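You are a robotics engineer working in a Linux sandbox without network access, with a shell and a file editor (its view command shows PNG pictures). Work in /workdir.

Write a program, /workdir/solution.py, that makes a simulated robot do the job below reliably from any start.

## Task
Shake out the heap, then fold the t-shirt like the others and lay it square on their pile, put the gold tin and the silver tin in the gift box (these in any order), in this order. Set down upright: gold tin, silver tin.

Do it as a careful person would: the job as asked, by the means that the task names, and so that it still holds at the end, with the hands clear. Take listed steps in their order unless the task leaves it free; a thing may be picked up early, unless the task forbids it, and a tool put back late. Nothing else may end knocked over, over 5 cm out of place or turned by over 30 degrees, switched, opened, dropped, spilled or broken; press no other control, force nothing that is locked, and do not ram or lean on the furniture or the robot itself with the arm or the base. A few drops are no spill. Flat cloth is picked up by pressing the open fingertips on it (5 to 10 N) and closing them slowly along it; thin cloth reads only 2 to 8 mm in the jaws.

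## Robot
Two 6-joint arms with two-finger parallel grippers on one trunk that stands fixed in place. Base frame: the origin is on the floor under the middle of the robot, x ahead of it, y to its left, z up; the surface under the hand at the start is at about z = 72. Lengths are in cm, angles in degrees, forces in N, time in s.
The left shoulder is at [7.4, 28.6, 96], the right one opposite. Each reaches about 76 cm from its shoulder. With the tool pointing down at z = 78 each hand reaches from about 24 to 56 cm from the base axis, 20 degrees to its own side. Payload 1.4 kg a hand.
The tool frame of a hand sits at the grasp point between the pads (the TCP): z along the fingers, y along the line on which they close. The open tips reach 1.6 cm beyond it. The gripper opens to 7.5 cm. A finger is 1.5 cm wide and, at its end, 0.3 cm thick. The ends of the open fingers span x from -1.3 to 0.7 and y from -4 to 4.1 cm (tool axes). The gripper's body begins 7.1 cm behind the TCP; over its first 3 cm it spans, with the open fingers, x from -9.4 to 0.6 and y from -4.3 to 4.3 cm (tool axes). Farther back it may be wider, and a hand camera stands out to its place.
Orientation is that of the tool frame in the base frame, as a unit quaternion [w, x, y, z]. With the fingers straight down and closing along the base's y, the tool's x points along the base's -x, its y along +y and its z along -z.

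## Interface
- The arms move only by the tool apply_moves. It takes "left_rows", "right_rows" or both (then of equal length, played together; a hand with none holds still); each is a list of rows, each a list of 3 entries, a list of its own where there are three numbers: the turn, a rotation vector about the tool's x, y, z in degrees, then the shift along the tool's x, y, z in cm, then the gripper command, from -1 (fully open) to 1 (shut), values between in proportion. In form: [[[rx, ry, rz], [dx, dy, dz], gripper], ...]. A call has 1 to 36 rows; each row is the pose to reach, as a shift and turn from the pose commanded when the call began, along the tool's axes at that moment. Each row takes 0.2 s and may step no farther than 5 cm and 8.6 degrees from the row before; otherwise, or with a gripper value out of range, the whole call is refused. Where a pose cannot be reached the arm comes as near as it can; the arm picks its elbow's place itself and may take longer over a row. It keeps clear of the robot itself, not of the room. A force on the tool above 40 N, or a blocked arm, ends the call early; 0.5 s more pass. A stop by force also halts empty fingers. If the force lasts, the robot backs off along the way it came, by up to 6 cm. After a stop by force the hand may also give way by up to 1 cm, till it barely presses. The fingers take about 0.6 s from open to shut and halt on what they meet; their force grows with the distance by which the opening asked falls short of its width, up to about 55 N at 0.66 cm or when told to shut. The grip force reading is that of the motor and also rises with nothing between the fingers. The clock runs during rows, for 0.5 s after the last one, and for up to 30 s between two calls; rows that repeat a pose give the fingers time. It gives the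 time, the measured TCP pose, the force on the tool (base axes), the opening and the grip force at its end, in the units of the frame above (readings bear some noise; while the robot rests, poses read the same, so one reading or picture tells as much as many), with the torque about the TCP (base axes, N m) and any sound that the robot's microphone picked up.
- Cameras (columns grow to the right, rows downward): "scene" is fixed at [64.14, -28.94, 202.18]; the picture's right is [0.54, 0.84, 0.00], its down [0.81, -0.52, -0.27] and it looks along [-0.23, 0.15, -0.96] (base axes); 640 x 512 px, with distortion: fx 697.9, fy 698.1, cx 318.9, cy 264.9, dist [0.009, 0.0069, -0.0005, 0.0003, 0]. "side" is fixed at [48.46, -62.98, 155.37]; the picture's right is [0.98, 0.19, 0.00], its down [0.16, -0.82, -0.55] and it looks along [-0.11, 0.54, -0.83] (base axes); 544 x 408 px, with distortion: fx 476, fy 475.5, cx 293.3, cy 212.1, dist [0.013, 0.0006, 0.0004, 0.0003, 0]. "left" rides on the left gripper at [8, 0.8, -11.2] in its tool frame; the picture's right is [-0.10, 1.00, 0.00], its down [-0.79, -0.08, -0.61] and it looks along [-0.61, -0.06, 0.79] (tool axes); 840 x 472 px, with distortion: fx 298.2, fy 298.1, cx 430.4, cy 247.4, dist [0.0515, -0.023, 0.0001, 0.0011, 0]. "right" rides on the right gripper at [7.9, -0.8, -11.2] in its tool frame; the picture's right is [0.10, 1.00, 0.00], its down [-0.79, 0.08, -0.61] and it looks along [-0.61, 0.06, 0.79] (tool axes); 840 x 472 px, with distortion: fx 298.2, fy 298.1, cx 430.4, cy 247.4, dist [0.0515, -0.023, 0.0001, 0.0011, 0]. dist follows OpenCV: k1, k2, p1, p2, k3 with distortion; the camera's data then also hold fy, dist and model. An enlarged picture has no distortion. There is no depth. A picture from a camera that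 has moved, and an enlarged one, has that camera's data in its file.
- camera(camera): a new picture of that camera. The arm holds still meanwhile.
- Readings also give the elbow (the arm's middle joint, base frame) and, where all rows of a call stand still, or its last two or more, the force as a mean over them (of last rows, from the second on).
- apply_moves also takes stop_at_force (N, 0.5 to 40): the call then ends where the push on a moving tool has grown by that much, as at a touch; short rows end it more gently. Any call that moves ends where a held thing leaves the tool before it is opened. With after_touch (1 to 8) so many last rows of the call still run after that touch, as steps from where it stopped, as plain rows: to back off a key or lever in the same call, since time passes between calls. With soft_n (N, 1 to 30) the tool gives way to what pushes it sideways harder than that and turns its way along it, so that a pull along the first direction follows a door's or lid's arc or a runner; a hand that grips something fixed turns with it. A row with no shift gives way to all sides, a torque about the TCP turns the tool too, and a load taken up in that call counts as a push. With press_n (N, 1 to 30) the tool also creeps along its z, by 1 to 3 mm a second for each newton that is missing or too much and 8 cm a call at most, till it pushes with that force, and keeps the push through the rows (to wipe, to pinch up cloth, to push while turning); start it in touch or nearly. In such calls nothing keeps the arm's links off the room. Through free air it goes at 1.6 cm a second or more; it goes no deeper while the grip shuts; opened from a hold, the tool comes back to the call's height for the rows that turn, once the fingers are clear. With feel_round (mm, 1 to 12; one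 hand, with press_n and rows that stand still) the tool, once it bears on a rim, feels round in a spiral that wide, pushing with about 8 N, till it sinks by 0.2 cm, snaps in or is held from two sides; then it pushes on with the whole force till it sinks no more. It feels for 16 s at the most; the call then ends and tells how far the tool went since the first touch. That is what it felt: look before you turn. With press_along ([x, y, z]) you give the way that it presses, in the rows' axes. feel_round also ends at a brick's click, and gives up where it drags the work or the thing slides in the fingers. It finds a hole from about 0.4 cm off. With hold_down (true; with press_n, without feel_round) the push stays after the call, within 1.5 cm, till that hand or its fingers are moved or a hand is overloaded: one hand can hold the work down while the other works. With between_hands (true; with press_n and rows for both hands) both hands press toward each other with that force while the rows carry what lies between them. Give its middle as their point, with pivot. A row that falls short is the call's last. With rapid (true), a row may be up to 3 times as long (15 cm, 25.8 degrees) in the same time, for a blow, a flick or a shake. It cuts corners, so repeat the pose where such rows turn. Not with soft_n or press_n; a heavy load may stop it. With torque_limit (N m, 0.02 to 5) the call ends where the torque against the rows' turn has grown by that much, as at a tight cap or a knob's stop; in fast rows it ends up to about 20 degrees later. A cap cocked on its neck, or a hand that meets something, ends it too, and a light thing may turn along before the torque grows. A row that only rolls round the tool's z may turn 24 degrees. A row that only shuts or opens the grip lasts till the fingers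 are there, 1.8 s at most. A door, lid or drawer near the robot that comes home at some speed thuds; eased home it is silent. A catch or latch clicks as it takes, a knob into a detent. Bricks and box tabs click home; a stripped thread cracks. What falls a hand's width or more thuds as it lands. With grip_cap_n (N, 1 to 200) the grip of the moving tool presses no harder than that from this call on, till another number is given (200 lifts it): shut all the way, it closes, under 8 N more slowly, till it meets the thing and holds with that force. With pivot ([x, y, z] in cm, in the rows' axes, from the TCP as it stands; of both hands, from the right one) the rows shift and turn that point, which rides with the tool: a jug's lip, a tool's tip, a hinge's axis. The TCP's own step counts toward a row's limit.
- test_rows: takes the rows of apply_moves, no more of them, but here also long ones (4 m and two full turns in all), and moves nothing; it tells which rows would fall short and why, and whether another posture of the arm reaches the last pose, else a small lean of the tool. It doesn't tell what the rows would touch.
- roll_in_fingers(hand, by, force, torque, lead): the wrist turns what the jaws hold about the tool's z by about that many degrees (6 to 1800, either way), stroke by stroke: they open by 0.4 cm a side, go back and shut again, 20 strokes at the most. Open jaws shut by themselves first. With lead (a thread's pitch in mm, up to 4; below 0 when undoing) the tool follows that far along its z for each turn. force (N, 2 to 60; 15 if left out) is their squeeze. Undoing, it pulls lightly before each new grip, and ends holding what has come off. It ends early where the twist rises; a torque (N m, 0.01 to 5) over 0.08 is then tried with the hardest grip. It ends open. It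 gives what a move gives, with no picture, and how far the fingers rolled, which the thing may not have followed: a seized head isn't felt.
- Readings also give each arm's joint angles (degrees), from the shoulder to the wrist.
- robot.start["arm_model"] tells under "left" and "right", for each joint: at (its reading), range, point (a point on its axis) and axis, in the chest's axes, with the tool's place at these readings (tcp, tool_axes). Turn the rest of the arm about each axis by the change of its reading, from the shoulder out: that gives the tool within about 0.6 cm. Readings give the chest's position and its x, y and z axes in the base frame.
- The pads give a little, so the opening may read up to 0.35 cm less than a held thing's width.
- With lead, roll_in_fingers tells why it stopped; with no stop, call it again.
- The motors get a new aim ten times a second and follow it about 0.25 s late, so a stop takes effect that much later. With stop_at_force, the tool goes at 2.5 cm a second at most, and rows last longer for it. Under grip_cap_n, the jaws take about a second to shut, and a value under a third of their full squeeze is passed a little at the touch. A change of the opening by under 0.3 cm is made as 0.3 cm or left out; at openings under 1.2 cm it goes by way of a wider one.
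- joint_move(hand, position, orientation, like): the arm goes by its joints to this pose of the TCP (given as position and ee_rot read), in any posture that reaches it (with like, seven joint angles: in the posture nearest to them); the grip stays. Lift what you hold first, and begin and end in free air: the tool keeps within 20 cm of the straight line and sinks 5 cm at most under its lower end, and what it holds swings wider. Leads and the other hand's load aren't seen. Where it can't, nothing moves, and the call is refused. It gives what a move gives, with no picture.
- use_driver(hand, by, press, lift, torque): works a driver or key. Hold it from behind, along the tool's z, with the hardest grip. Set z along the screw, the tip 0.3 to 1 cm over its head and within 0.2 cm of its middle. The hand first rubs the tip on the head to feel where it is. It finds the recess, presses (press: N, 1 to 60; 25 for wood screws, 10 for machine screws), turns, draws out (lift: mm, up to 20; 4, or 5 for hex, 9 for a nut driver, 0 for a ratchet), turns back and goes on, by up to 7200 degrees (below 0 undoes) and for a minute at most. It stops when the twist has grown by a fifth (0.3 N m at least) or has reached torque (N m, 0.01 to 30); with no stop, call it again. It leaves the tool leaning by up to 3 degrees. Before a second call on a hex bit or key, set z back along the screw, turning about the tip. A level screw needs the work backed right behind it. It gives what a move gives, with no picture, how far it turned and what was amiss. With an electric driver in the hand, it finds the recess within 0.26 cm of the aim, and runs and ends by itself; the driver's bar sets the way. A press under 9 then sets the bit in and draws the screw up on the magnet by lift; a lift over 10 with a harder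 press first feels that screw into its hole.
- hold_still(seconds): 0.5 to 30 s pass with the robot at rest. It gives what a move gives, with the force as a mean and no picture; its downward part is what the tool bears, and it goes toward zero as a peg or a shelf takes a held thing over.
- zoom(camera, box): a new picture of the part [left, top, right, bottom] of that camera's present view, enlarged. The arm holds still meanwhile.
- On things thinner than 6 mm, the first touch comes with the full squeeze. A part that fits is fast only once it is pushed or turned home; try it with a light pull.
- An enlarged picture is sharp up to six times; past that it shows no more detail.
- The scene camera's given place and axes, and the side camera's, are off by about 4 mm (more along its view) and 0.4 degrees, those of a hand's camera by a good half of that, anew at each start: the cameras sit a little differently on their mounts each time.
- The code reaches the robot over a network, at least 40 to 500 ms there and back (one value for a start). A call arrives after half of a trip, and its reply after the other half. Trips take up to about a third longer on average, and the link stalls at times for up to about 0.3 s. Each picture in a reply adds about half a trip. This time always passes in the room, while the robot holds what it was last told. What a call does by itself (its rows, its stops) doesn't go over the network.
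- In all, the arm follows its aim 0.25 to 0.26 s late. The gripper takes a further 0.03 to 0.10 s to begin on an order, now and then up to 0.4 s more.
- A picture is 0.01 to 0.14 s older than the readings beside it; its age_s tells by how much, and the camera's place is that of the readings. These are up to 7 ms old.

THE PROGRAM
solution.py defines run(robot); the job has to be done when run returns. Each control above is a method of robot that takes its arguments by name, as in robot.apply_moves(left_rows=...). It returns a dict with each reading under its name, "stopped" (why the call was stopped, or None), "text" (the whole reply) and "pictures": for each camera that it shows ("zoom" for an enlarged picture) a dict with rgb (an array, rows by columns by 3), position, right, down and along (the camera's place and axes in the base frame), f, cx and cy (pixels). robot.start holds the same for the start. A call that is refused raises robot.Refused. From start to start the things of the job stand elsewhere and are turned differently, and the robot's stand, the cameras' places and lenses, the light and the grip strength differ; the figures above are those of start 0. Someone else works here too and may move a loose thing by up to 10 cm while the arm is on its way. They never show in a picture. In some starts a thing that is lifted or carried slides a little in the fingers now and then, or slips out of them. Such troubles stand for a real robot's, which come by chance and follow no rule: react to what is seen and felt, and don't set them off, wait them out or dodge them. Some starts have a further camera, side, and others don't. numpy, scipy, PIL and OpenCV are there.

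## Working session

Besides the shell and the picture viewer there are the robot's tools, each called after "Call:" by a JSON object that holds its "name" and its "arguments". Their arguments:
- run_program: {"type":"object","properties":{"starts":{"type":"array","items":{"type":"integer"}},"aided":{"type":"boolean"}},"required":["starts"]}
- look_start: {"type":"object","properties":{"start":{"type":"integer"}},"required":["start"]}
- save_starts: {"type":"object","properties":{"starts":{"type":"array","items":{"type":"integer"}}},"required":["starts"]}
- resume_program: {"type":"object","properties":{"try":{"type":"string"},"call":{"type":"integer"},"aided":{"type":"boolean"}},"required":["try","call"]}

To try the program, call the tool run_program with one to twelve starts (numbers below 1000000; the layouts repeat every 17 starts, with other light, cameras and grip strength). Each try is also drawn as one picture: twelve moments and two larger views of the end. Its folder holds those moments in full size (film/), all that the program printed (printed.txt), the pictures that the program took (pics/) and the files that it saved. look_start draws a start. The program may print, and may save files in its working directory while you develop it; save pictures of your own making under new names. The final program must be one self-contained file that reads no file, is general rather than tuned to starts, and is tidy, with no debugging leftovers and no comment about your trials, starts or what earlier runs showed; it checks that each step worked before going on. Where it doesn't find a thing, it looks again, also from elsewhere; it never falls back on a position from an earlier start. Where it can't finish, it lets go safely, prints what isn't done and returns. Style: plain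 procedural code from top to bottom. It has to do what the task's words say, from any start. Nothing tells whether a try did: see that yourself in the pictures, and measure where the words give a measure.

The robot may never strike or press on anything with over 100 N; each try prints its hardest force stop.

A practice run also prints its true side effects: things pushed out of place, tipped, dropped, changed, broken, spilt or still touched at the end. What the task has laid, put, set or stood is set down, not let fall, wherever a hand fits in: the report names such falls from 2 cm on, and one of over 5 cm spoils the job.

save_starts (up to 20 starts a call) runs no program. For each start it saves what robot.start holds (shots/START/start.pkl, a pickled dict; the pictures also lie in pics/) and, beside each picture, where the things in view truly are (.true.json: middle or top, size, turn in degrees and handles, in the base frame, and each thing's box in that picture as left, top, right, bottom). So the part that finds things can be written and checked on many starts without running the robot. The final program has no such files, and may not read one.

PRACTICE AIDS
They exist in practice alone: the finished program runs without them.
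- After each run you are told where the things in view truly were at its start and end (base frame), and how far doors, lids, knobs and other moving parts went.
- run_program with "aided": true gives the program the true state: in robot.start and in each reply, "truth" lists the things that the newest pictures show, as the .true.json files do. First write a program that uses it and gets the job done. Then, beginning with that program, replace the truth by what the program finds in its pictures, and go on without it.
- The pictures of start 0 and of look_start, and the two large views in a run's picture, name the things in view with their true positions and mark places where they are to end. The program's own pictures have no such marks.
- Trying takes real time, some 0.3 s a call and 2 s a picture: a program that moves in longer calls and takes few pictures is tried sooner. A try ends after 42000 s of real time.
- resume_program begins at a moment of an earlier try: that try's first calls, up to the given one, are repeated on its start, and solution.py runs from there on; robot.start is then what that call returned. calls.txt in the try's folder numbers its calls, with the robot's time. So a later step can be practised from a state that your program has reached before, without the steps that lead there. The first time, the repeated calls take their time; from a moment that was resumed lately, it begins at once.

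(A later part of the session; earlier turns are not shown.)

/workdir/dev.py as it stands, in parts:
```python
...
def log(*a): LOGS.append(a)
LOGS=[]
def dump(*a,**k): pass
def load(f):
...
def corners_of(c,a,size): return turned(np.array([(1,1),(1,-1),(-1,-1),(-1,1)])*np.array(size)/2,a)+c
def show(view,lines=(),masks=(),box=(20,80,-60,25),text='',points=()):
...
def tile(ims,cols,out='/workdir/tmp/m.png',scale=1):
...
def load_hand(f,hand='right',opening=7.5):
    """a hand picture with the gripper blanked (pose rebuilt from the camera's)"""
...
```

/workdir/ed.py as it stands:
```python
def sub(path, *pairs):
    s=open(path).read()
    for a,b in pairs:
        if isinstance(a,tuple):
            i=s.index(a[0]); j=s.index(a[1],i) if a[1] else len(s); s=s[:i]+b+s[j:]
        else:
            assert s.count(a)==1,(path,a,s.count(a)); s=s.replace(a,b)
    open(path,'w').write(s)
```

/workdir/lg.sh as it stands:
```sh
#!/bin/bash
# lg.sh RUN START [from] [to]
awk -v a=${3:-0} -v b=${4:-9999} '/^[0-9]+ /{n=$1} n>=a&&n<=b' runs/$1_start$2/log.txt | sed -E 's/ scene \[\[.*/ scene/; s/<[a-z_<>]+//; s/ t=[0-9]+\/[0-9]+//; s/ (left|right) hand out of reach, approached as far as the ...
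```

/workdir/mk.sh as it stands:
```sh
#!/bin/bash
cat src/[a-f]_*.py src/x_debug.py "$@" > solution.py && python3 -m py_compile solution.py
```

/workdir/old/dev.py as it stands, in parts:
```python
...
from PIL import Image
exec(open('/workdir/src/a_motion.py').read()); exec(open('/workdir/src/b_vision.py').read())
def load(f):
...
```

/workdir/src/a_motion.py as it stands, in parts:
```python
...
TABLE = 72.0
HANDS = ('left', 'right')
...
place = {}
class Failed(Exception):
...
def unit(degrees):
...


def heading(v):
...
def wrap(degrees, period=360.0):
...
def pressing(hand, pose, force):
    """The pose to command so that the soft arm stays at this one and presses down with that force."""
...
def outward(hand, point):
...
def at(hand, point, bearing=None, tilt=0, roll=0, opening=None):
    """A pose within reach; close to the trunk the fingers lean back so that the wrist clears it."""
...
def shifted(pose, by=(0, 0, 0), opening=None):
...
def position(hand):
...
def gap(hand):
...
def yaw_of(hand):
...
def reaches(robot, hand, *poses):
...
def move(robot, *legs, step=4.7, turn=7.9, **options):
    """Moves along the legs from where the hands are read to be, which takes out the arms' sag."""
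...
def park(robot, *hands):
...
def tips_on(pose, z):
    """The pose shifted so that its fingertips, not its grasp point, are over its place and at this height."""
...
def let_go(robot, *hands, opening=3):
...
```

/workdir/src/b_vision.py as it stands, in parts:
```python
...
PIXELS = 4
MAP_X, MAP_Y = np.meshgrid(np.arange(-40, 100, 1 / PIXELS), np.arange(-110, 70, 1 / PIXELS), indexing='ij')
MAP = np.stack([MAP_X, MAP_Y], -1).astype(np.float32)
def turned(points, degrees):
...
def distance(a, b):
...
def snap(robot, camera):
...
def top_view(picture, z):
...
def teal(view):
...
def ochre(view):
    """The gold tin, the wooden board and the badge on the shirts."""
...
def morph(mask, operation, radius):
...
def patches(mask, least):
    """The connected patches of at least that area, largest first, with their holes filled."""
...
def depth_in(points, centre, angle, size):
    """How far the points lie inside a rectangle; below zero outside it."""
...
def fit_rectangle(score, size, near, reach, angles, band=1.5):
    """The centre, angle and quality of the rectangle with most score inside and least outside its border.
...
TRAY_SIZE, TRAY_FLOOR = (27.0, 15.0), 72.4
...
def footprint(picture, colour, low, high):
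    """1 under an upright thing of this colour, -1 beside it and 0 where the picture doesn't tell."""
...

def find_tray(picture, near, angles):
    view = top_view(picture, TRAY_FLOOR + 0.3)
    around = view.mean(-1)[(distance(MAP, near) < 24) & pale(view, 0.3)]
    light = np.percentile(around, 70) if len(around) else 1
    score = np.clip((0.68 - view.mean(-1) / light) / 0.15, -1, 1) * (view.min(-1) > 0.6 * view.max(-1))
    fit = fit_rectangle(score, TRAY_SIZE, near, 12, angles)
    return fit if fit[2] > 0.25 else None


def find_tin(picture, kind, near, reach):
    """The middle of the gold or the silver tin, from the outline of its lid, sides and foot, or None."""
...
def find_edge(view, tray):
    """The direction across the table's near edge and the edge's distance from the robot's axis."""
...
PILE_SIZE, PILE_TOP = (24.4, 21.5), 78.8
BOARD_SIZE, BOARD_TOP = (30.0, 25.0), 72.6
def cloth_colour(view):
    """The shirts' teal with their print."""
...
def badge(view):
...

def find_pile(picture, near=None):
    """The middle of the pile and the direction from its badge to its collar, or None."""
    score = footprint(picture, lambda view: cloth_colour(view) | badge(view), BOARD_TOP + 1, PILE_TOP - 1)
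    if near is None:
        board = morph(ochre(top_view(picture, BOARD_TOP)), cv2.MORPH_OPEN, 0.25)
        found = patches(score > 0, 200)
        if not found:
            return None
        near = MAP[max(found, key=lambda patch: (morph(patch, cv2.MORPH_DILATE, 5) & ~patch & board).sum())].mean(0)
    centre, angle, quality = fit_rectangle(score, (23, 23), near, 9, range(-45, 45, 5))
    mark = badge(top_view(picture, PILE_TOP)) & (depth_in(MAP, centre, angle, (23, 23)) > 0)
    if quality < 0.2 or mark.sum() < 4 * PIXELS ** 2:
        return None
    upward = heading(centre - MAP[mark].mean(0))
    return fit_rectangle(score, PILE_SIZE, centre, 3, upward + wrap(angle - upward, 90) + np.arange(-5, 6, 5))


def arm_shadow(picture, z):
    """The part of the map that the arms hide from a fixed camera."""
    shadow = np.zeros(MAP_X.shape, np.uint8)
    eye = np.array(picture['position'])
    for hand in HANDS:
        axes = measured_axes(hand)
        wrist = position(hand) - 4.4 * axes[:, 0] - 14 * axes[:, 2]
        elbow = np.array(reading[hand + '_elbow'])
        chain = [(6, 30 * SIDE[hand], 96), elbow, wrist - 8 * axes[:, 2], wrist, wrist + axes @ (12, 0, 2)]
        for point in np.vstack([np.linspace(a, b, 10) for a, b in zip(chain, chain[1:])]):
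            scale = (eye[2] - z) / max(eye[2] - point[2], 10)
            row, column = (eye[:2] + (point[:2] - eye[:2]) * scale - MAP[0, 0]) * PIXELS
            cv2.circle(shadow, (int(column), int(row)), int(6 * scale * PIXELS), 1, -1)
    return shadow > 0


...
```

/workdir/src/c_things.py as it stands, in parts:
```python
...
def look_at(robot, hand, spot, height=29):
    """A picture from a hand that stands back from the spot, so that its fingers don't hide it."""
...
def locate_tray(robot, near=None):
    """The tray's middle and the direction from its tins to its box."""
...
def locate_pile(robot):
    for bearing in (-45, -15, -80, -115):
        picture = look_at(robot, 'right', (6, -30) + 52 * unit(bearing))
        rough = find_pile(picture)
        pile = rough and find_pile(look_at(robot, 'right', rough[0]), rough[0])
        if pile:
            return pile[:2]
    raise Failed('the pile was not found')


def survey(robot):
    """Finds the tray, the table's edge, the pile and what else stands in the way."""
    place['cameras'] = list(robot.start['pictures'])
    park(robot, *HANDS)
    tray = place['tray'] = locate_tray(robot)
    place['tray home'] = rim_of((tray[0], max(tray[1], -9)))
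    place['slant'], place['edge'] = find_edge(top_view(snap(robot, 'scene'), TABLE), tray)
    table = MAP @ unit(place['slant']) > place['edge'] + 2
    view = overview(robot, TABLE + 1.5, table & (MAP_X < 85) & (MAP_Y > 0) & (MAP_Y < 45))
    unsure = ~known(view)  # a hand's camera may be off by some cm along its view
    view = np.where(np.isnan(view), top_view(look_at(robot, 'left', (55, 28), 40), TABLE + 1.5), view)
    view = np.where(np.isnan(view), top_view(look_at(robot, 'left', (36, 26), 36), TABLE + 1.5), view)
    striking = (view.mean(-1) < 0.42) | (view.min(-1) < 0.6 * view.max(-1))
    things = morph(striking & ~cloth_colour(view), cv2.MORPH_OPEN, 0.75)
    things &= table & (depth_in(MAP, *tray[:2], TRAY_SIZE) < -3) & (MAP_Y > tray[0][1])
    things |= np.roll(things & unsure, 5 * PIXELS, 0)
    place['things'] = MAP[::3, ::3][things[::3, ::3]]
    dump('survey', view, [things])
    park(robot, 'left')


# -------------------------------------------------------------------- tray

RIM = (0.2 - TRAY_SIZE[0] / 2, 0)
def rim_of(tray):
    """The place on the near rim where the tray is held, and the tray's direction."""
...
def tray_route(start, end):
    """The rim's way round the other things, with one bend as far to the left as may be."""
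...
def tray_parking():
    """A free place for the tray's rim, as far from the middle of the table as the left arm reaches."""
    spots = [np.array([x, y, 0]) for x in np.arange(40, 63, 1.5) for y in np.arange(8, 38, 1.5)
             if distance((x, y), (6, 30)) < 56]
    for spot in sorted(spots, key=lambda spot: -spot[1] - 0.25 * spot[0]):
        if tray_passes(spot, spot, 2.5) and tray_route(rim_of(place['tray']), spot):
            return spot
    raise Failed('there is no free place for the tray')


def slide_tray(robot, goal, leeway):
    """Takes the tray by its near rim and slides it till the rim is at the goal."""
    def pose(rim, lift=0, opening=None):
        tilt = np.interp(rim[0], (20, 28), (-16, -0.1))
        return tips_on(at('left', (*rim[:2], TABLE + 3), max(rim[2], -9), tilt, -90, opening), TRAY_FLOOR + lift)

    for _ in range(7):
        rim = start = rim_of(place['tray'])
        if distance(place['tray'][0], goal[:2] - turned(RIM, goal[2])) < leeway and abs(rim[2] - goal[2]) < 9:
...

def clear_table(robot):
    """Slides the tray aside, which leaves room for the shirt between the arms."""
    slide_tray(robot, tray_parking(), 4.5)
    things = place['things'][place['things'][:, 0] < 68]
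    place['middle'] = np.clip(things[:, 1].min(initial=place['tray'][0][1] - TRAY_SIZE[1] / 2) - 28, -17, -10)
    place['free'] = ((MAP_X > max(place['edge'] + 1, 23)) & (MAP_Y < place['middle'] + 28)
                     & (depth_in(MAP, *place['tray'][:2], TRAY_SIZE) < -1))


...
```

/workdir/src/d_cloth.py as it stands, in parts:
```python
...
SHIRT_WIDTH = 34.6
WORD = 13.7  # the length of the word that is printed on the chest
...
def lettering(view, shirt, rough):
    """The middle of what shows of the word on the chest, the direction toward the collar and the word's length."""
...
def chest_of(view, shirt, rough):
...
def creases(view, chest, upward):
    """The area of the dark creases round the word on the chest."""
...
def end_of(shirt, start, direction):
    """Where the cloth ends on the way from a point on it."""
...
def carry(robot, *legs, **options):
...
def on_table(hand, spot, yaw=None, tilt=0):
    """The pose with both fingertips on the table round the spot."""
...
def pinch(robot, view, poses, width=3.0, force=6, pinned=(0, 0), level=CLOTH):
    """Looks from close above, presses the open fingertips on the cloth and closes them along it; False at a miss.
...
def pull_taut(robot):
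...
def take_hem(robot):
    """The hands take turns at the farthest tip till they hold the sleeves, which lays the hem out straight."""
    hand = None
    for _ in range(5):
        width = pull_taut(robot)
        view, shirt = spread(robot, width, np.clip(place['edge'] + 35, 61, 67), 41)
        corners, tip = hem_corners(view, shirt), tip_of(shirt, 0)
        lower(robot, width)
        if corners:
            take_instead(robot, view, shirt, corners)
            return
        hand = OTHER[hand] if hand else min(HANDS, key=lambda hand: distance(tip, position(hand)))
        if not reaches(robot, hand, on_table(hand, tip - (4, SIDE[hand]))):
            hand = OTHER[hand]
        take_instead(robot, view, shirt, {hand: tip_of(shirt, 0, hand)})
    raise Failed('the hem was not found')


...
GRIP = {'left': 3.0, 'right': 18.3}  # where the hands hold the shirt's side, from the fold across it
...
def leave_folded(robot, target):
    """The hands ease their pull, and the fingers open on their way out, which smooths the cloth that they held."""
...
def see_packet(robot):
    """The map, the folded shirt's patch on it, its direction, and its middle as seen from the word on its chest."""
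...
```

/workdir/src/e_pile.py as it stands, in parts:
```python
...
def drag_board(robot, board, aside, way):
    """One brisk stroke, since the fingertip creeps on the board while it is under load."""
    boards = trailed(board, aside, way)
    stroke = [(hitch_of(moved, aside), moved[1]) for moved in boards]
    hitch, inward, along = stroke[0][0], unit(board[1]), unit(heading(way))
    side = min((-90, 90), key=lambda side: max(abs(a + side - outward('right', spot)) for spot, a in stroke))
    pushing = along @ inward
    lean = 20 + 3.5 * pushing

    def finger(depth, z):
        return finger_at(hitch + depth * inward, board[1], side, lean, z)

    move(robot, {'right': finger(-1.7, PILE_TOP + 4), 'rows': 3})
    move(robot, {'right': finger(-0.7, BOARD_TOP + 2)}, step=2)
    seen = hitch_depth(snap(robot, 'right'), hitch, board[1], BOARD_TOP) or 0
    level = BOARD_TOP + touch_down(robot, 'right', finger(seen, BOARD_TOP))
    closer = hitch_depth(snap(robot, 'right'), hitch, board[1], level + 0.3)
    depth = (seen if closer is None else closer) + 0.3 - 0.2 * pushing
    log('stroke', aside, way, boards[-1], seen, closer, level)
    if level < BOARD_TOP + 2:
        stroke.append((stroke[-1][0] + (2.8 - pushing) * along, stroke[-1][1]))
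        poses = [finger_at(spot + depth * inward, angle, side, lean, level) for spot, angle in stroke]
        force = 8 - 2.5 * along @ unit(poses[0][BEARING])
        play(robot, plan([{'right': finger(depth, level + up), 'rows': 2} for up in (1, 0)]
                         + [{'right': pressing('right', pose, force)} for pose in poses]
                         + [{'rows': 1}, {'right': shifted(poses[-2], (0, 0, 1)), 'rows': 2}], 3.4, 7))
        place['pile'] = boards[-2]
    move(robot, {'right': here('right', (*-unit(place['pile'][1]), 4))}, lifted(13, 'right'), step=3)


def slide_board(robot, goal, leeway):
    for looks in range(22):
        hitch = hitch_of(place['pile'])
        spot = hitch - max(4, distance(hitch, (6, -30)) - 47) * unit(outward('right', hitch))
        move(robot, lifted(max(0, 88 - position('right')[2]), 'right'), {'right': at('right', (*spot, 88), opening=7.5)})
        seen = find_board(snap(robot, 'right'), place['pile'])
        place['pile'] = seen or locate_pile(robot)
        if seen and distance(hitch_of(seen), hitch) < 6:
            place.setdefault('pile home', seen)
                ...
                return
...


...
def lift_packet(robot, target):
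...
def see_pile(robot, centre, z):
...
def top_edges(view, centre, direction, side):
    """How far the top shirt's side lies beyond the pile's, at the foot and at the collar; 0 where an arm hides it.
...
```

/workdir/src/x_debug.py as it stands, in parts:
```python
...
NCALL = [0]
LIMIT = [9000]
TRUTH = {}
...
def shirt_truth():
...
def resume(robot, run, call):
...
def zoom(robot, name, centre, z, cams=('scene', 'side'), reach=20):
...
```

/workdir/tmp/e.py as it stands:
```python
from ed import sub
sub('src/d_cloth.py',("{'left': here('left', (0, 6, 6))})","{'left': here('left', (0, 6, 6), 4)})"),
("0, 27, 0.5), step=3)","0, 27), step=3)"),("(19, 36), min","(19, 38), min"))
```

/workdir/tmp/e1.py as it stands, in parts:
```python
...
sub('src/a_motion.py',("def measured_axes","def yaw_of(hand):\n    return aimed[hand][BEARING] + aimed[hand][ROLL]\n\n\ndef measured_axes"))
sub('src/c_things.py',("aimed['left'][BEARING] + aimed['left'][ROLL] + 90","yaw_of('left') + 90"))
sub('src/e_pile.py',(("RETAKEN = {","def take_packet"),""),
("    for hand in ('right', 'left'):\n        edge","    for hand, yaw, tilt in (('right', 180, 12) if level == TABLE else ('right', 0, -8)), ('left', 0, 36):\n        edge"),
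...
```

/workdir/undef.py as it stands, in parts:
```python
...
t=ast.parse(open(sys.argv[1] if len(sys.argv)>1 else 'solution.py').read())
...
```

View /workdir/tmp/m.png

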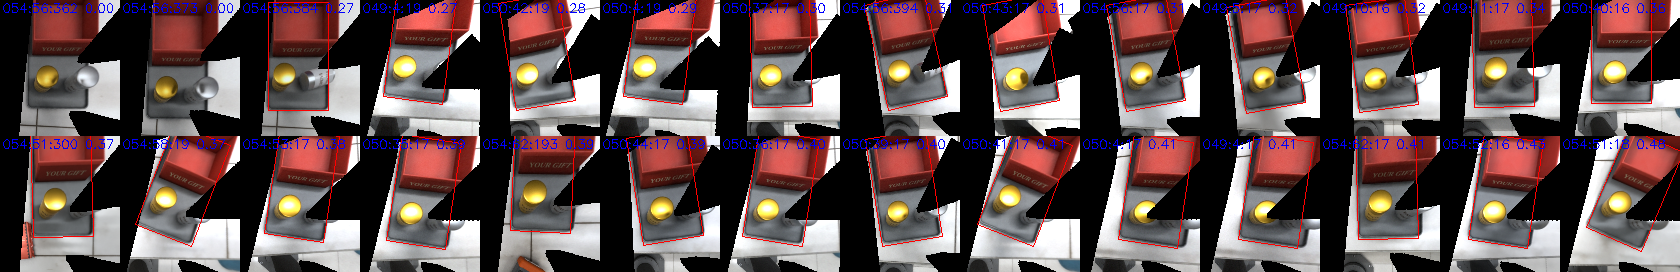

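```bash
cd /workdir && python3 - <<'EOF'
from ed import sub
sub('src/b_vision.py',
("def find_tray(picture, near, angles):", "def find_tray(picture, near, angles, least=0.25):"),
("    return fit if fit[2] > 0.25 else None\n\n\ndef find_tin", "    return fit if fit[2] > least else None\n\n\ndef find_tin"),
)
s=open('src/c_things.py').read()
a=s.index("def survey(robot):"); b=s.index("# -------------------------------------------------------------------- tray")
s=s[:a]+'''def things_in(picture):
    """The dark or coloured things on the table to the left of the tray."""
    view = top_view(picture, TABLE + 1.5)
    striking = ((view.mean(-1) < 0.42) | (view.min(-1) < 0.6 * view.max(-1))) & ~cloth_colour(view)
    table = MAP @ unit(place['slant']) > place['edge'] + 2
    beside = MAP_Y > MAP_Y[depth_in(MAP, *place['tray'][:2], TRAY_SIZE) > 0].max() + 4
    return morph(striking, cv2.MORPH_OPEN, 0.75) & table & beside


def survey(robot):
    """Finds the tray, the table's edge and what else stands in the way."""
    def smeared(mask, along_x, along_y):
        return cv2.dilate(np.uint8(mask), np.ones((2 * along_x * PIXELS + 1, 2 * along_y * PIXELS + 1))) > 0

    place['cameras'] = list(robot.start['pictures'])
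    park(robot, *HANDS)
    tray = place['tray'] = locate_tray(robot)
    place['tray home'] = rim_of((tray[0], max(tray[1], -9)))
    picture = snap(robot, 'scene')
    place['slant'], place['edge'] = find_edge(top_view(picture, TABLE), tray)
    things = things_in(picture)
    # A hand's camera adds what glare or the picture's border hides, but it may be some cm off along its view.
    more = things_in(look_at(robot, 'left', (36, 26), 36))
    things |= smeared(morph(more & ~smeared(things, 7, 2), cv2.MORPH_OPEN, 0.75), 5, 0)
    place['things'] = MAP[::3, ::3][things[::3, ::3]]
    dump('survey', top_view(picture, TABLE + 1.5), [things])
    park(robot, 'left')


'''+s[b:]
a=s.index("def slide_tray("); b=s.index("def clear_table")
s=s[:a]+'''def on_rim(rim, lift=0, opening=None):
    tilt = np.interp(rim[0], (20, 28), (-16, -0.1))
    return tips_on(at('left', (*rim[:2], TABLE + 3), max(rim[2], -9), tilt, -90, opening), TRAY_FLOOR + lift)


def drag_tray(robot, rim, goal, error):
    """Takes the tray by its near rim and slides it to the goal; the hand's readings are off by the error."""
    pressed = pressing('left', on_rim(rim, 0, 3), 3)
    move(robot, {'left': on_rim(rim, 7, 3), 'rows': 3}, {'left': on_rim(rim, 2.5, 3)})
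    move(robot, {'left': on_rim(rim, 0, 3)}, {'left': pressed}, {'left': shifted(pressed, opening=0), 'rows': 4},
         {'left': on_rim(rim, 0.5, 0)}, step=1.2)
    if 0.1 < gap('left') < 0.8:
        legs = [{'left': on_rim(bend + error, 0.6)} for bend in tray_route(rim - error, goal) or [goal]]
        if move(robot, *legs, step=2, turn=4):
            move(robot, {**legs[-1], 'rows': 2})
    let_go(robot, 'left')


def slide_tray(robot, goal, leeway):
    for _ in range(8):
        rim = start = rim_of(place['tray'])
        if distance(place['tray'][0], goal[:2] - turned(RIM, goal[2])) < leeway and abs(rim[2] - goal[2]) < 9:
            return
        for _ in range(3):
            move(robot, {'left': on_rim(rim, 14, 7.5)}, {'left': on_rim(rim, 7.5, 7.5)})
            seen = find_tray(snap(robot, 'left'), rim[:2] - turned(RIM, rim[2]), np.arange(-40, 41, 5) + rim[2], 0.14)
            rim, before = rim_of(seen) if seen else rim - (4, 0, 0), rim
            if seen and distance(rim, before) < 3:
                drag_tray(robot, rim, goal, (rim - start) * (1, 1, 0) * (distance(rim, start) < 3 and start[0] < 50))
                break
        near = position('left')[:2] - turned(RIM, yaw_of('left') + 90)
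        park(robot, 'left')
        place['tray'] = locate_tray(robot, near)
        log('tray', place['tray'], goal)
    raise Failed('the tray did not get to its place')


'''+s[b:]
open('src/c_things.py','w').write(s)
sub('src/e_pile.py',
("(2.8 - pushing) * along", "(3.8 - 2 * pushing) * along"),
("spot = hitch - max(4, distance(hitch, (6, -30)) - 47) * unit(outward('right', hitch))",
 "out = min(distance(hitch, (6, -30)) - 4, distance(place['pile'][0], (6, -30)) - 12, 47)\n        spot = (6, -30) + max(out, 23) * unit(outward('right', hitch))"),
)
sub('src/d_cloth.py',
("""        width = pull_taut(robot)
        view, shirt = spread""", """        width = pull_taut(robot)
        if hand and width < SHIRT_WIDTH + 2.5:
            return
        view, shirt = spread"""),
("        if corners:\n", "        if corners and width > 42:\n"),
)
EOF
grep -h -E "^LAID" runs/0{38,48,50,54}_start*/log.txt | tr -d "[],'" | awk '$2>33 && $2<45' | sort -k2 -n | paste -sd'|' | sed 's/LAID //g'
cat > tmp/sv.py <<'EOF'
from dev import *
import re
ims=[]
for d in sorted(glob.glob('/workdir/runs/05[04]_start*')):
    run,s=d.split('/')[-1].split('_start')
    fs=sorted(glob.glob(d+'/pics/*.png')); sc=[f for f in fs if 'scene' in f and '/000_' not in f][1]; lf=[f for f in fs if 'left' in f and '/000_' not in f][1]
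    pk=pickle.load(open(glob.glob(d+'/d_*survey.pkl')[0],'rb')); place.update(pk['place'])
    smeared=lambda mask,ax,ay: cv2.dilate(np.uint8(mask), np.ones((2*ax*PIXELS+1,2*ay*PIXELS+1)))>0
    p=load(sc); things=things_in(p); h=load_hand(lf,'left'); more=things_in(h)
    things|=smeared(morph(more&~smeared(things,7,2),cv2.MORPH_OPEN,0.75),5,0)
    place['things']=MAP[::3,::3][things[::3,::3]]
    try: g=tray_parking(); L=[corners_of(g[:2]-RIM,0,TRAY_SIZE)]
    except Failed: L=[]
    v=top_view(p,73.5); v=np.where(np.isnan(v),top_view(h,73.5),v)
    ims.append(show(v,L,[things],box=(22,90,-15,52),text=f'{run}:{s}'))
tile(ims,6,scale=0.9)
EOF
python3 tmp/sv.py
```

```text
35.34 H1:4 H0:3|36.02 S2:9 S3:6|36.52 H0:3 H1:2|36.63 H0:10 H1:2|36.71 S3:8 S2:6|38.42 S2:10 S3:3|38.65 H1:15 H0:7|38.75 S3:4 S2:3|38.88 S3:2 H0:3|39.24 S3:3 S2:2|39.51 H1:3 S2:2|39.67 S3:10 S2:2|39.67 S3:4 H0:3|40.21 H1:3 S2:2|40.57 S2:9 H1:1|40.63 S2:7 S3:10|40.78 S2:9 H1:2|40.91 S3:2 H0:2|41.1 S2:10 S3:3|42.01 S2:11 H1:3|42.27 S2:6 S3:4|42.32 H0:4 S3:15|42.34 S2:3 H1:14|42.73 S3:3 S2:2|42.84 S3:3 S2:11|42.84 S3:3 S2:2|42.86 S3:3 S2:3|43.26 S3:2 H0:3|43.27 S2:4 S3:3|43.37 S2:2 S3:5|43.45 S2:2 S3:9|43.74 S2:1 S3:4|43.96 S2:11 H1:2|44.01 S3:3 S2:5|44.04 S2:7 S3:3|44.05 S3:2 S2:6|44.06 S3:2 S2:7|44.11 H1:3 S3:10|44.15 H0:12 S3:8|44.28 S2:2 S3:5|44.28 S3:18 H0:2|44.32 S3:3 S2:3|44.38 H1:12 S3:3|44.39 S3:3 S2:1|44.42 H1:12 S2:3|44.51 H0:3 S3:20|44.68 S3:18 H0:10|44.76 S3:10 S2:1|44.76 S3:2 S2:6|44.91 S2:3 S3:3|44.98 S2:2 S3:4
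```

View /workdir/tmp/m.png

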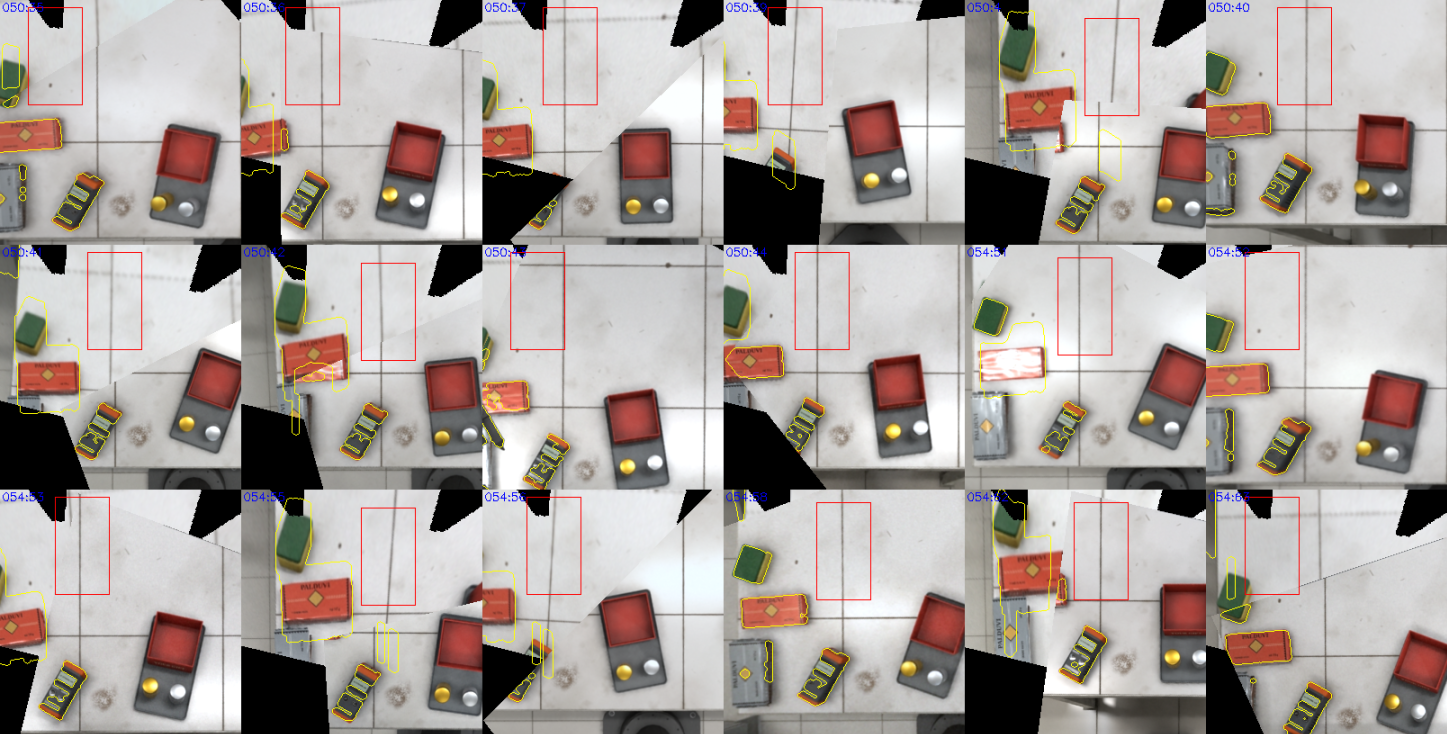

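```bash
cd /workdir && python3 - <<'EOF'
from ed import sub
sub('src/d_cloth.py', ("        if corners and width > 42:\n", "        if corners:\n"))
sub('src/c_things.py', ("for y in np.arange(8, 38, 1.5)", "for y in np.arange(8, 27, 1.5)"),
 ("as far from the middle of the table as the left arm reaches.", "far out to the left of the place where the shirt is folded."))
s=open('src/b_vision.py').read()
a=s.index("def find_pile("); b=s.index("def arm_shadow")
s=s[:a]+'''def find_pile(picture):
    """The middle of the shirts that lie on a board and the direction from their badge to their collar, or None."""
    score = footprint(picture, lambda view: cloth_colour(view) | badge(view), BOARD_TOP + 1, PILE_TOP - 1)
    view = top_view(picture, BOARD_TOP)
    board = morph(ochre(view) & ~badge(view), cv2.MORPH_OPEN, 0.25)

    def margin(patch):
        return (morph(patch, cv2.MORPH_DILATE, 5) & ~patch & board).sum() / PIXELS ** 2

    found = [patch for patch in patches(score > 0, 80) if margin(patch) > 40]
    log('margins', [margin(patch) for patch in patches(score > 0, 80)])
    if not found:
        return None
    centre, angle, quality = fit_rectangle(score, (23, 23), MAP[max(found, key=margin)].mean(0), 9, range(-45, 45, 5))
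    mark = badge(top_view(picture, PILE_TOP)) & (depth_in(MAP, centre, angle, (23, 23)) > 0)
    if quality < 0.2 or mark.sum() < 4 * PIXELS ** 2:
        return None
    upward = heading(centre - MAP[mark].mean(0))
    return fit_rectangle(score, PILE_SIZE, centre, 3, upward + wrap(angle - upward, 90) + np.arange(-5, 6, 5))


'''+s[b:]
open('src/b_vision.py','w').write(s)
sub('src/c_things.py', ("find_pile(look_at(robot, 'right', rough[0]), rough[0])", "find_pile(look_at(robot, 'right', rough[0]))"))
EOF
cat > tmp/pl.py <<'EOF'
from dev import *
ims=[]
for d in sorted(glob.glob('/workdir/runs/05[04]_start*')+glob.glob('/workdir/runs/049_start1*')):
    run,s=d.split('/')[-1].split('_start')
    fs=[f for f in sorted(glob.glob(d+'/pics/*right.png')) if '/000_' not in f][:2]
    o=[]
    for f in fs:
        p=load_hand(f); LOGS.clear(); r=find_pile(p); o.append((np.round(LOGS[0][1]).astype(int).tolist(), r and (r[0].round().tolist(),round(r[1]),round(r[2],2))))
    print(run,s,o)
EOF
python3 tmp/pl.py
```

```text
049 10 [([126, 0], ([54.0, -74.0], 11, 0.48)), ([101], ([53.0, -72.0], 11, 0.57))]
049 11 [([119, 0, 0], ([57.0, -71.0], 19, 0.35)), ([100], ([55.0, -74.0], 16, 0.4))]
050 35 [([125, 0], ([47.0, -73.0], 2, 0.38)), ([132], ([44.0, -72.0], -4, 0.41))]
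050 36 [([85], ([46.0, -59.0], -22, 0.41)), ([114, 10], ([44.0, -58.0], -22, 0.47))]
050 37 [([149, 0], ([41.0, -68.0], -15, 0.42)), ([153, 0], ([41.0, -68.0], -16, 0.42))]
050 39 [([188], ([54.0, -68.0], 29, 0.4)), ([155], ([54.0, -69.0], 28, 0.6))]
050 4 [([0, 125], ([47.0, -78.0], 15, 0.39)), ([127], ([47.0, -78.0], 15, 0.4))]
050 40 [([123, 0], ([50.0, -68.0], 13, 0.36)), ([97, 0], ([47.0, -67.0], 8, 0.39))]
050 41 [([139, 0], ([47.0, -83.0], -5, 0.52)), ([84], ([46.0, -82.0], -9, 0.55))]
050 42 [([143, 0, 0], None), ([110, 0], ([46.0, -81.0], -2, 0.5))]
050 43 [([160], ([42.0, -72.0], -19, 0.6)), ([129], ([42.0, -72.0], -21, 0.65))]
050 44 [([142, 0], ([54.0, -73.0], 16, 0.44)), ([109], ([53.0, -72.0], 12, 0.61))]
054 51 [([126, 0, 0], None), ([161, 0], ([53.0, -87.0], 5, 0.53))]
054 52 [([125, 0], ([47.0, -73.0], 2, 0.38)), ([135], ([44.0, -72.0], -4, 0.42))]
054 53 [([88], ([46.0, -60.0], -22, 0.42)), ([113, 9], ([44.0, -59.0], -23, 0.49))]
054 55 [([0, 120], ([47.0, -78.0], 16, 0.38)), ([127], ([48.0, -78.0], 15, 0.38))]
054 56 [([189], ([54.0, -68.0], 28, 0.4)), ([149], ([54.0, -68.0], 28, 0.59))]
054 58 [([142, 0], None), ([158, 0], ([50.0, -84.0], -7, 0.52))]
054 62 [([0, 84, 0], ([58.0, -71.0], 20, 0.34)), ([96, 0], ([58.0, -74.0], 37, 0.25))]
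054 63 [([158, 0], ([36.0, -78.0], -19, 0.39)), ([142], ([36.0, -77.0], -26, 0.49))]
```

```bash
cd /workdir && cat src/t4.py; sed -n 208,218p runs/054_start53/calls.txt | cut -c1-120; W=100 ./lg.sh 054 53 211 217
```

```text
def run(robot):
    robot = resume(robot, '050', 151)
    LIMIT[0] = 2400
    try:
        target = np.array([max(place['edge'] + 14, 44), place['middle'] + 13]), ASLANT, TABLE
        carry(robot, lifted(8, *HANDS), side_line((target[0], ASLANT - 15, TABLE), 0, 27), step=3)
        fold_sides(robot, target, 17, 21)
        leave_folded(robot, target)
        fetch_board(robot, MAP[see_packet(robot)[1]].mean(0))
        lay_on_pile(robot)
    except (Failed, TimeoutError) as trouble:
        print('Not done:', trouble)
208 431.3 s camera
209 435.1 s apply_moves
210 437.2 s apply_moves
211 439.1 s apply_moves
212 439.5 s camera
213 443.1 s apply_moves
214 443.5 s camera
215 444.2 s camera
216 445.0 s zoom
217 449.6 s apply_moves
218 450.0 s camera
211 slide_board r 33.8,-18.7,88.0,22,0,0 e0.1,-0.0,0.6 0° F-2,-1,-1 w7.49
212 slide_board right
board [[42.2, -30.1], -70.28] [[41.8, -29.8], -68.78] 5.11
213 park r 22.0,-54.0,100.0,-56,8,0 e-0.2,-0.2,0.3 0° F-1,2,-1 w7.49
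214 see_pile scene
word [2.7, 14.2] -69.88 -68.78
pile [42.1, -29.7] -69.88 [[41.8, -29.8], -68.78]
215 see_shirt scene
word [2.5, 14.0] -100.56 -105
PACKET [45.6, 4.4] -106.06 print -100.56 along -10.57 15.41 near -11.01 far 9.91 fill 90.09 crease 0
216 zoom scene
217 pinch r 33.0,-1.9,78.8,62,19,0 e0.4,0.3,0.3 1° F1,0,1 w7.49
```

```bash
cd /workdir && cat > src/t5.py <<'EOF'


P = dict(taut=2.0)
_side_line = side_line
def side_line(target, out, up, taut=None):
    return _side_line(target, out, up, P['taut'] if taut is None else taut)


def hand_pics(robot, name):
    for hand in HANDS:
        cv2.imwrite('h_%03d_%s_%s.png' % (NCALL[0], name, hand), robot.camera(camera=hand)['pictures'][hand]['rgb'][:, :, ::-1])


def take(robot, view, shirt, chest, angle, tilt_left):
    foot = np.mean([(end_of(shirt, chest - aside * unit(angle + 90), angle + 180) - chest) @ unit(angle) for aside in (4, 7)])
    for hand, yaw in (('right', angle + 168), ('left', angle)):
        edge = end_of(shirt, chest + (foot + max(GRIP[hand], 3)) * unit(angle), angle - 90) - max(3 - GRIP[hand], 0) * unit(angle)
        inward = unit(angle + 90 + wrap(yaw - angle, 180))
        if not any(pinch(robot, view, {hand: on_table(hand, edge + depth * inward, yaw, tilt_left if hand == 'left' else 19)}, 6.5, 7, inward, TABLE + 1.5)
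                   for depth in (0.8, 2.5)):
            raise Failed('the fingers did not catch the folded shirt')
    hand_pics(robot, 'taken')
    lift_packet(robot, (chest + (foot + PILE_SIZE[0] / 2) * unit(angle), angle, TABLE))
    return foot


def trial(robot, target, centre, direction, held, skew, out=11.5, high=20, pics=True):
    touch = out - 14.2 + 0.36 * high
    carry(robot, side_line(target, touch - 11, 32), {'rows': 2}, step=4)
    if pics:
        hand_pics(robot, 'hang'); zoom(robot, 'hang', centre, PILE_TOP + 10, ('scene',), 26)
    carry(robot, *(side_line(target, *where) for where in ((touch, 24.5), (out - 0.5, high + 1), (out, high))), step=2.5)
    if pics:
        hand_pics(robot, 'out')
    carry(robot, *(side_line(target, *where) for where in ((out + 7 - high / 2, 11.5), (3.5, 5.3), (-5.4, 3.5))), step=2.5)
    look(robot, centre, direction, held, skew)


def look(robot, centre, direction, held, skew):
    view, shirt = see_pile(robot, centre, PILE_TOP + 1.5)
    zoom(robot, 'held', centre, PILE_TOP, ('scene',))
    chest, upward, length = lettering(view, shirt, direction)
    off = (chest + (length - WORD) / 2 * unit(upward + 90) - held) * (length > 7)
    log('HELD', turned(off, -direction), upward - skew - direction, top_edges(view, centre, direction, 90), P)


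def begin(robot):
    view, top = see_pile(robot, place['pile'][0], PILE_TOP)
    chest, direction = chest_of(view, top & (depth_in(MAP, *place['pile'], PILE_SIZE) > -1), place['pile'][1])
    centre = chest + turned((3.5, -0.4), direction)
    packet = see_packet(robot)
    return centre, direction, packet


def finish(robot, target, centre, direction, wanted, skew):
    leave_folded(robot, target)
    view, shirt = see_pile(robot, centre, PILE_TOP + 1.5)
    zoom(robot, 'laid', centre, PILE_TOP, ('scene',))
    log('TRUE', shirt_truth(), [(t['centre'][:2], t['yaw']) for k, t in TRUTH.items() if 'folded' in k])
    chest, upward, _ = lettering(view, shirt, direction)
    sides = np.array([top_edges(view, centre, direction, side) for side in (-90, 90)])
    out = -depth_in(MAP[shirt & teal(view)], centre, direction, PILE_SIZE).min()
    log('ONPILE', turned(chest - wanted, -direction), upward - skew - direction, 'out', out, sides.ravel(), 'crease', creases(view, chest, upward))
EOF
cat > src/t6.py <<'EOF'


def run(robot):
    robot = resume(robot, '054', 214)
    LIMIT[0] = 1500
    try:
        centre, direction, (view, shirt, chest, angle, middle, upward) = begin(robot)
        skew, wanted = upward - angle, centre - middle * unit(direction)
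        foot = take(robot, view, shirt, chest, angle, 19)
        target = (wanted + (foot + PILE_SIZE[0] / 2) * unit(direction), direction, PILE_TOP)
        trial(robot, target, centre, direction, wanted, skew)
        P['taut'] = -0.3
        lift_packet(robot, target)
        trial(robot, target, centre, direction, wanted, skew)
    except (Failed, TimeoutError) as trouble:
        print('Not done:', trouble)
EOF
./mk.sh; python3 undef.py; ./mk.sh src/t5.py src/t6.py
```

```text
unused local pressing {'wrist'}
unused {'X', 'Y', 'resume'}
```

Call:
{"name": "resume_program", "arguments": {"try": "054_start53", "call": 213, "aided": true}}

```text
start 53: the program ran to its end; ended at 505 s after 37 calls; force stops 0; side effects: promo board was pushed out of place; promo tee is still touched; picture: runs/055_start53/film.png
truly, at the start (base frame, cm): teal promo t-shirt middle [46.3, -32.1, 75.6], its own corners (two of the hem, then the upper outer ends) [[45.9, -39.5, 72.2], [44.2, -30.9, 74.0], [56.4, -30.5, 72.1], [38.6, -37.5, 72.1]], the middle of its top edge [51.1, -22.8, 72.3], 17% lying open; gold tin middle [34.3, 10.2, 75.3], turned -102.0 degrees; gift box top [46.7, 3.7, 72.8], turned -102.0 degrees; silver tin middle [32.7, 3.0, 75.3], turned -102.0 degrees; barcode reader clear key middle [31.6, 33.8, 76.3], slid to -0.0 (shut 0.0, open 0.2); gift tray middle [40.9, 5.0, 72.5], turned -102.0 degrees; gift box middle [46.7, 3.7, 74.9], turned -102.0 degrees; barcode reader power key middle [33.0, 36.2, 76.3], slid to -0.0 (shut 0.0, open 0.2); barcode reader middle [34.0, 34.0, 74.2], turned -30.0 degrees
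truly, at the end (base frame, cm): teal promo t-shirt middle [43.4, -28.9, 80.7], its own corners (two of the hem, then the upper outer ends) [[50.8, -38.0, 79.0], [46.1, -38.7, 79.0], [49.6, -32.5, 79.8], [38.7, -33.1, 78.9]], the middle of its top edge [49.0, -39.9, 80.2], 22% lying open; gold tin middle [67.0, 31.7, 75.3], turned -94.0 degrees; gift box top [80.2, 27.0, 72.8], turned -94.0 degrees; silver tin middle [66.4, 24.3, 75.3], turned -94.0 degrees; folded teal t-shirt middle [42.1, -29.2, 77.8], turned -160.0 degrees; folded teal t-shirt middle [42.8, -29.6, 75.7], turned -158.0 degrees; folded teal t-shirt middle [42.3, -29.3, 73.6], turned -161.0 degrees; t-shirt board middle [42.1, -29.2, 72.3], turned -160.0 degrees
truly, parts that move: barcode reader clear key slides from 0 (shut) to 2 (open) mm: -0 at the start, -0 to -0 on the way, -0 at the end; barcode reader power key slides from 0 (shut) to 2 (open) mm: -0 at the start, -0 to -0 on the way, -0 at the end
```

```bash
cd /workdir; cat > hm.py <<'EOF'
"""hm.py RUN cols [regex] -> montage of h_ and z_ pictures in call order"""
import sys,glob,cv2,numpy as np,re
fs=sorted(glob.glob(f'runs/{sys.argv[1]}_start*/[hz]_*.png'),key=lambda f:(f.split('/')[1],f.split('/')[-1][2:])); cols=int(sys.argv[2]); W=1680//cols; H=W*3//4
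if len(sys.argv)>3: fs=[f for f in fs if re.search(sys.argv[3],f)]
ims=[]
for f in fs:
    im=cv2.imread(f)
    if '/h_' in f: im=im[:400,150:684]
    k=W/im.shape[1]; im=cv2.resize(im,None,fx=k,fy=k,interpolation=cv2.INTER_AREA); o=max(0,(len(im)-H)//2); im=im[o:o+H,:W]
    im=(255*(im/255)**0.7).astype(np.uint8); im=cv2.copyMakeBorder(im,0,H-im.shape[0],0,W-im.shape[1],0)
    cv2.putText(im,f[5:8]+' '+f.split('/')[-1][2:-4],(2,14),0,0.5,(0,0,255),1); ims.append(im)
if len(ims)<cols: cols=len(ims)
while len(ims)%cols: ims.append(ims[0]*0)
cv2.imwrite('tmp/m.png',np.vstack([np.hstack(ims[i:i+cols]) for i in range(0,len(ims),cols)])); print(len(fs))
EOF
python3 hm.py 055 5 'left|scene|hang'; W=190 ./lg.sh 055 53 | grep -E "^misfit|pinch.*w0|trial|HELD| l .* r " | sed -E 's/ e-?[0-9.]+,-?[0-9.]+,-?[0-9.]+//g'
```

```text
12
misfit right [33.3, -1.5] [0.5, 0.5] 15.35
9 pinch r 36.4,-3.0,76.3,62,19,0 0° F0,0,0 w0.74
misfit left [38.1, 13.2] [-1.0, -1.0] 44.14
13 pinch l 40.3,11.8,76.3,-106,19,0 1° F-1,1,-0 w0.74
16 carry l 45.1,11.6,112.4,-55,38,-51 2° F-2,-0,-2 w0.74 | r 41.7,-5.1,112.4,50,38,24 1° F-0,2,-1 w0.74
17 carry l 31.0,-22.4,111.8,-64,64,-5 2° F1,-3,-1 w0.72 | r 38.4,-38.5,112.5,1,28,93 5° F-2,4,-0 w0.72
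21 carry l 47.8,-16.4,100.0,-55,56,-15 3° F1,-2,-1 w0.72 | r 55.3,-32.7,100.4,33,34,72 5° F-1,3,0 w0.72
24 carry l 32.3,-22.4,83.9,-63,38,-6 5° F3,-5,-1 w0.72 | r 39.9,-38.3,84.2,37,12,58 7° F-1,4,-1 w0.72
HELD [0.0, 0.0] -7.55 [-2.0, 0.0] {'taut': 2.0}
27 carry l 36.5,-21.6,111.7,-59,68,-10 1° F3,-6,-1 w0.72 | r 43.1,-35.6,112.5,7,28,93 7° F-3,4,-0 w0.72
28 carry l 31.4,-23.5,111.8,-65,66,-5 1° F2,-3,-1 w0.72 | r 38.0,-37.4,112.5,2,28,93 5° F-1,4,1 w0.72
32 carry l 48.2,-17.5,99.9,-55,60,-15 2° F1,-2,1 w0.72 | r 54.9,-31.7,100.4,35,34,72 2° F-1,2,0 w0.72
35 carry l 32.6,-23.5,83.9,-64,38,-6 2° F0,1,0 w0.72 | r 39.5,-37.2,84.2,38,12,58 2° F1,1,-0 w0.72
HELD [0.0, 0.0] -5.5 [-1.0, 0.8] {'taut': -0.3}
```

View /workdir/tmp/m.png

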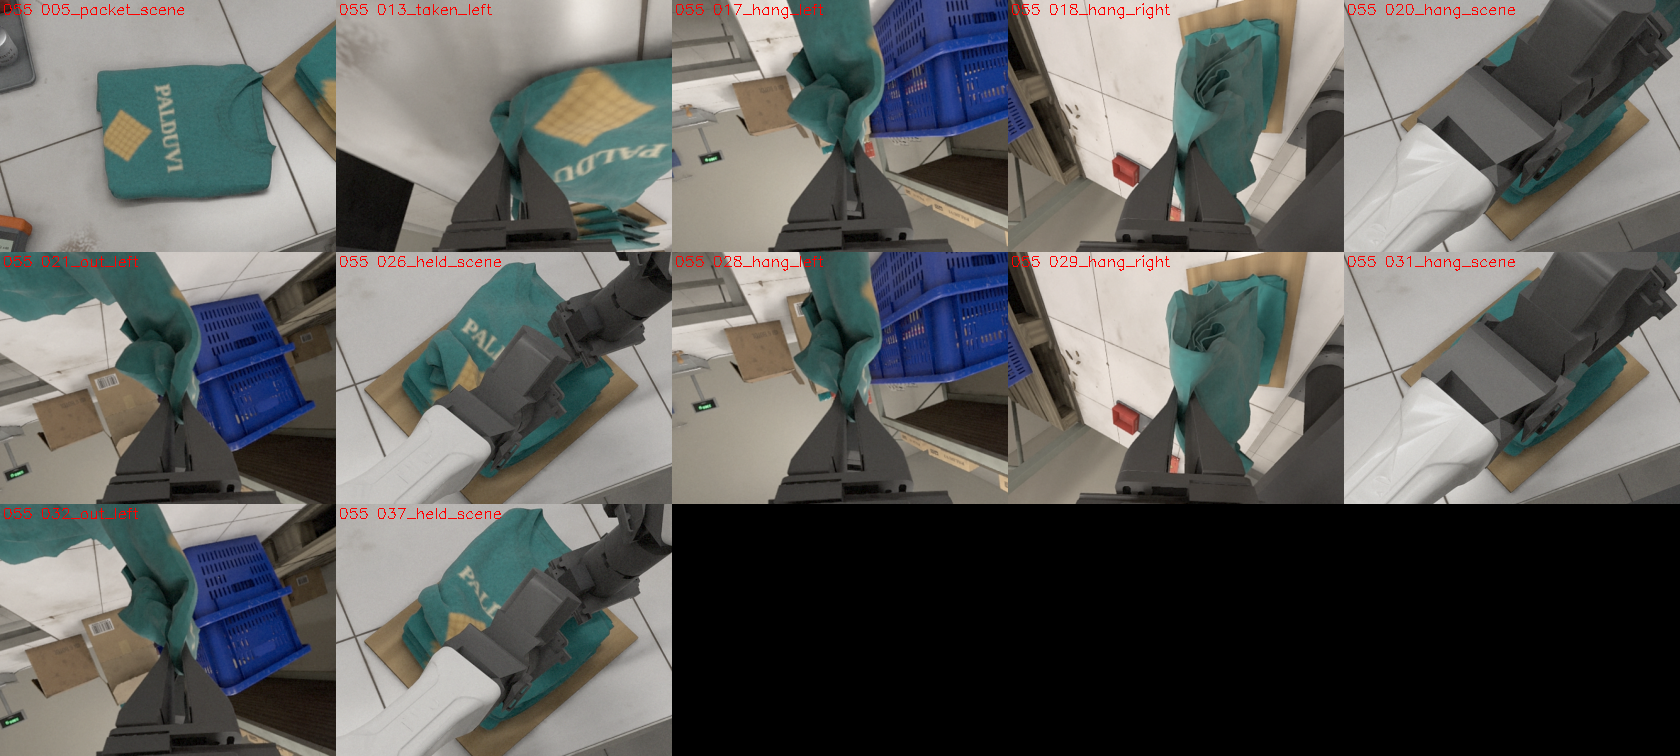

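```bash
cd /workdir && cat > src/t6.py <<'EOF'


def run(robot):
    robot = resume(robot, '054', 214)
    LIMIT[0] = 1500
    try:
        centre, direction, (view, shirt, chest, angle, middle, upward) = begin(robot)
        skew, wanted = upward - angle, centre - middle * unit(direction)
        GRIP['left'] = 2.2
        P['taut'] = 0.5
        foot = take(robot, view, shirt, chest, angle, 42)
        target = (wanted + (foot + PILE_SIZE[0] / 2) * unit(direction), direction, PILE_TOP)
        trial(robot, target, centre, direction, wanted, skew)
        lift_packet(robot, target)
        trial(robot, target, centre, direction, wanted, skew, pics=False)
    except (Failed, TimeoutError) as trouble:
        print('Not done:', trouble)
EOF
./mk.sh src/t5.py src/t6.py
```

```text
(no output)
```

Call:
{"name": "resume_program", "arguments": {"try": "054_start53", "call": 213}}

```text
start 53: the program ran to its end; ended at 502 s after 32 calls; force stops 0; side effects: promo board was pushed out of place; promo tee is still touched; picture: runs/056_start53/film.png
truly, at the start (base frame, cm): teal promo t-shirt middle [46.3, -32.1, 75.6], its own corners (two of the hem, then the upper outer ends) [[45.9, -39.5, 72.2], [44.2, -30.9, 74.0], [56.4, -30.5, 72.1], [38.6, -37.5, 72.1]], the middle of its top edge [51.1, -22.8, 72.3], 17% lying open; gold tin middle [34.3, 10.2, 75.3], turned -102.0 degrees; gift box top [46.7, 3.7, 72.8], turned -102.0 degrees; silver tin middle [32.7, 3.0, 75.3], turned -102.0 degrees; barcode reader clear key middle [31.6, 33.8, 76.3], slid to -0.0 (shut 0.0, open 0.2); gift tray middle [40.9, 5.0, 72.5], turned -102.0 degrees; gift box middle [46.7, 3.7, 74.9], turned -102.0 degrees; barcode reader power key middle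 [33.0, 36.2, 76.3], slid to -0.0 (shut 0.0, open 0.2); barcode reader middle [34.0, 34.0, 74.2], turned -30.0 degrees
truly, at the end (base frame, cm): teal promo t-shirt middle [43.8, -28.2, 80.3], its own corners (two of the hem, then the upper outer ends) [[49.0, -37.6, 79.0], [46.5, -38.3, 79.1], [50.3, -32.2, 80.0], [38.1, -30.9, 78.9]], the middle of its top edge [49.1, -39.8, 80.1], 24% lying open; gold tin middle [67.0, 31.7, 75.3], turned -94.0 degrees; gift box top [80.2, 27.0, 72.8], turned -94.0 degrees; silver tin middle [66.4, 24.3, 75.3], turned -94.0 degrees; folded teal t-shirt middle [42.1, -29.2, 77.8], turned -160.0 degrees; folded teal t-shirt middle [42.8, -29.6, 75.7], turned -158.0 degrees; folded teal t-shirt middle [42.3, -29.3, 73.6], turned -161.0 degrees; t-shirt board middle [42.1, -29.2, 72.3], turned -160.0 degrees
truly, parts that move: barcode reader clear key slides from 0 (shut) to 2 (open) mm: -0 at the start, -0 to -0 on the way, -0 at the end; barcode reader power key slides from 0 (shut) to 2 (open) mm: -0 at the start, -0 to -0 on the way, -0 at the end
```

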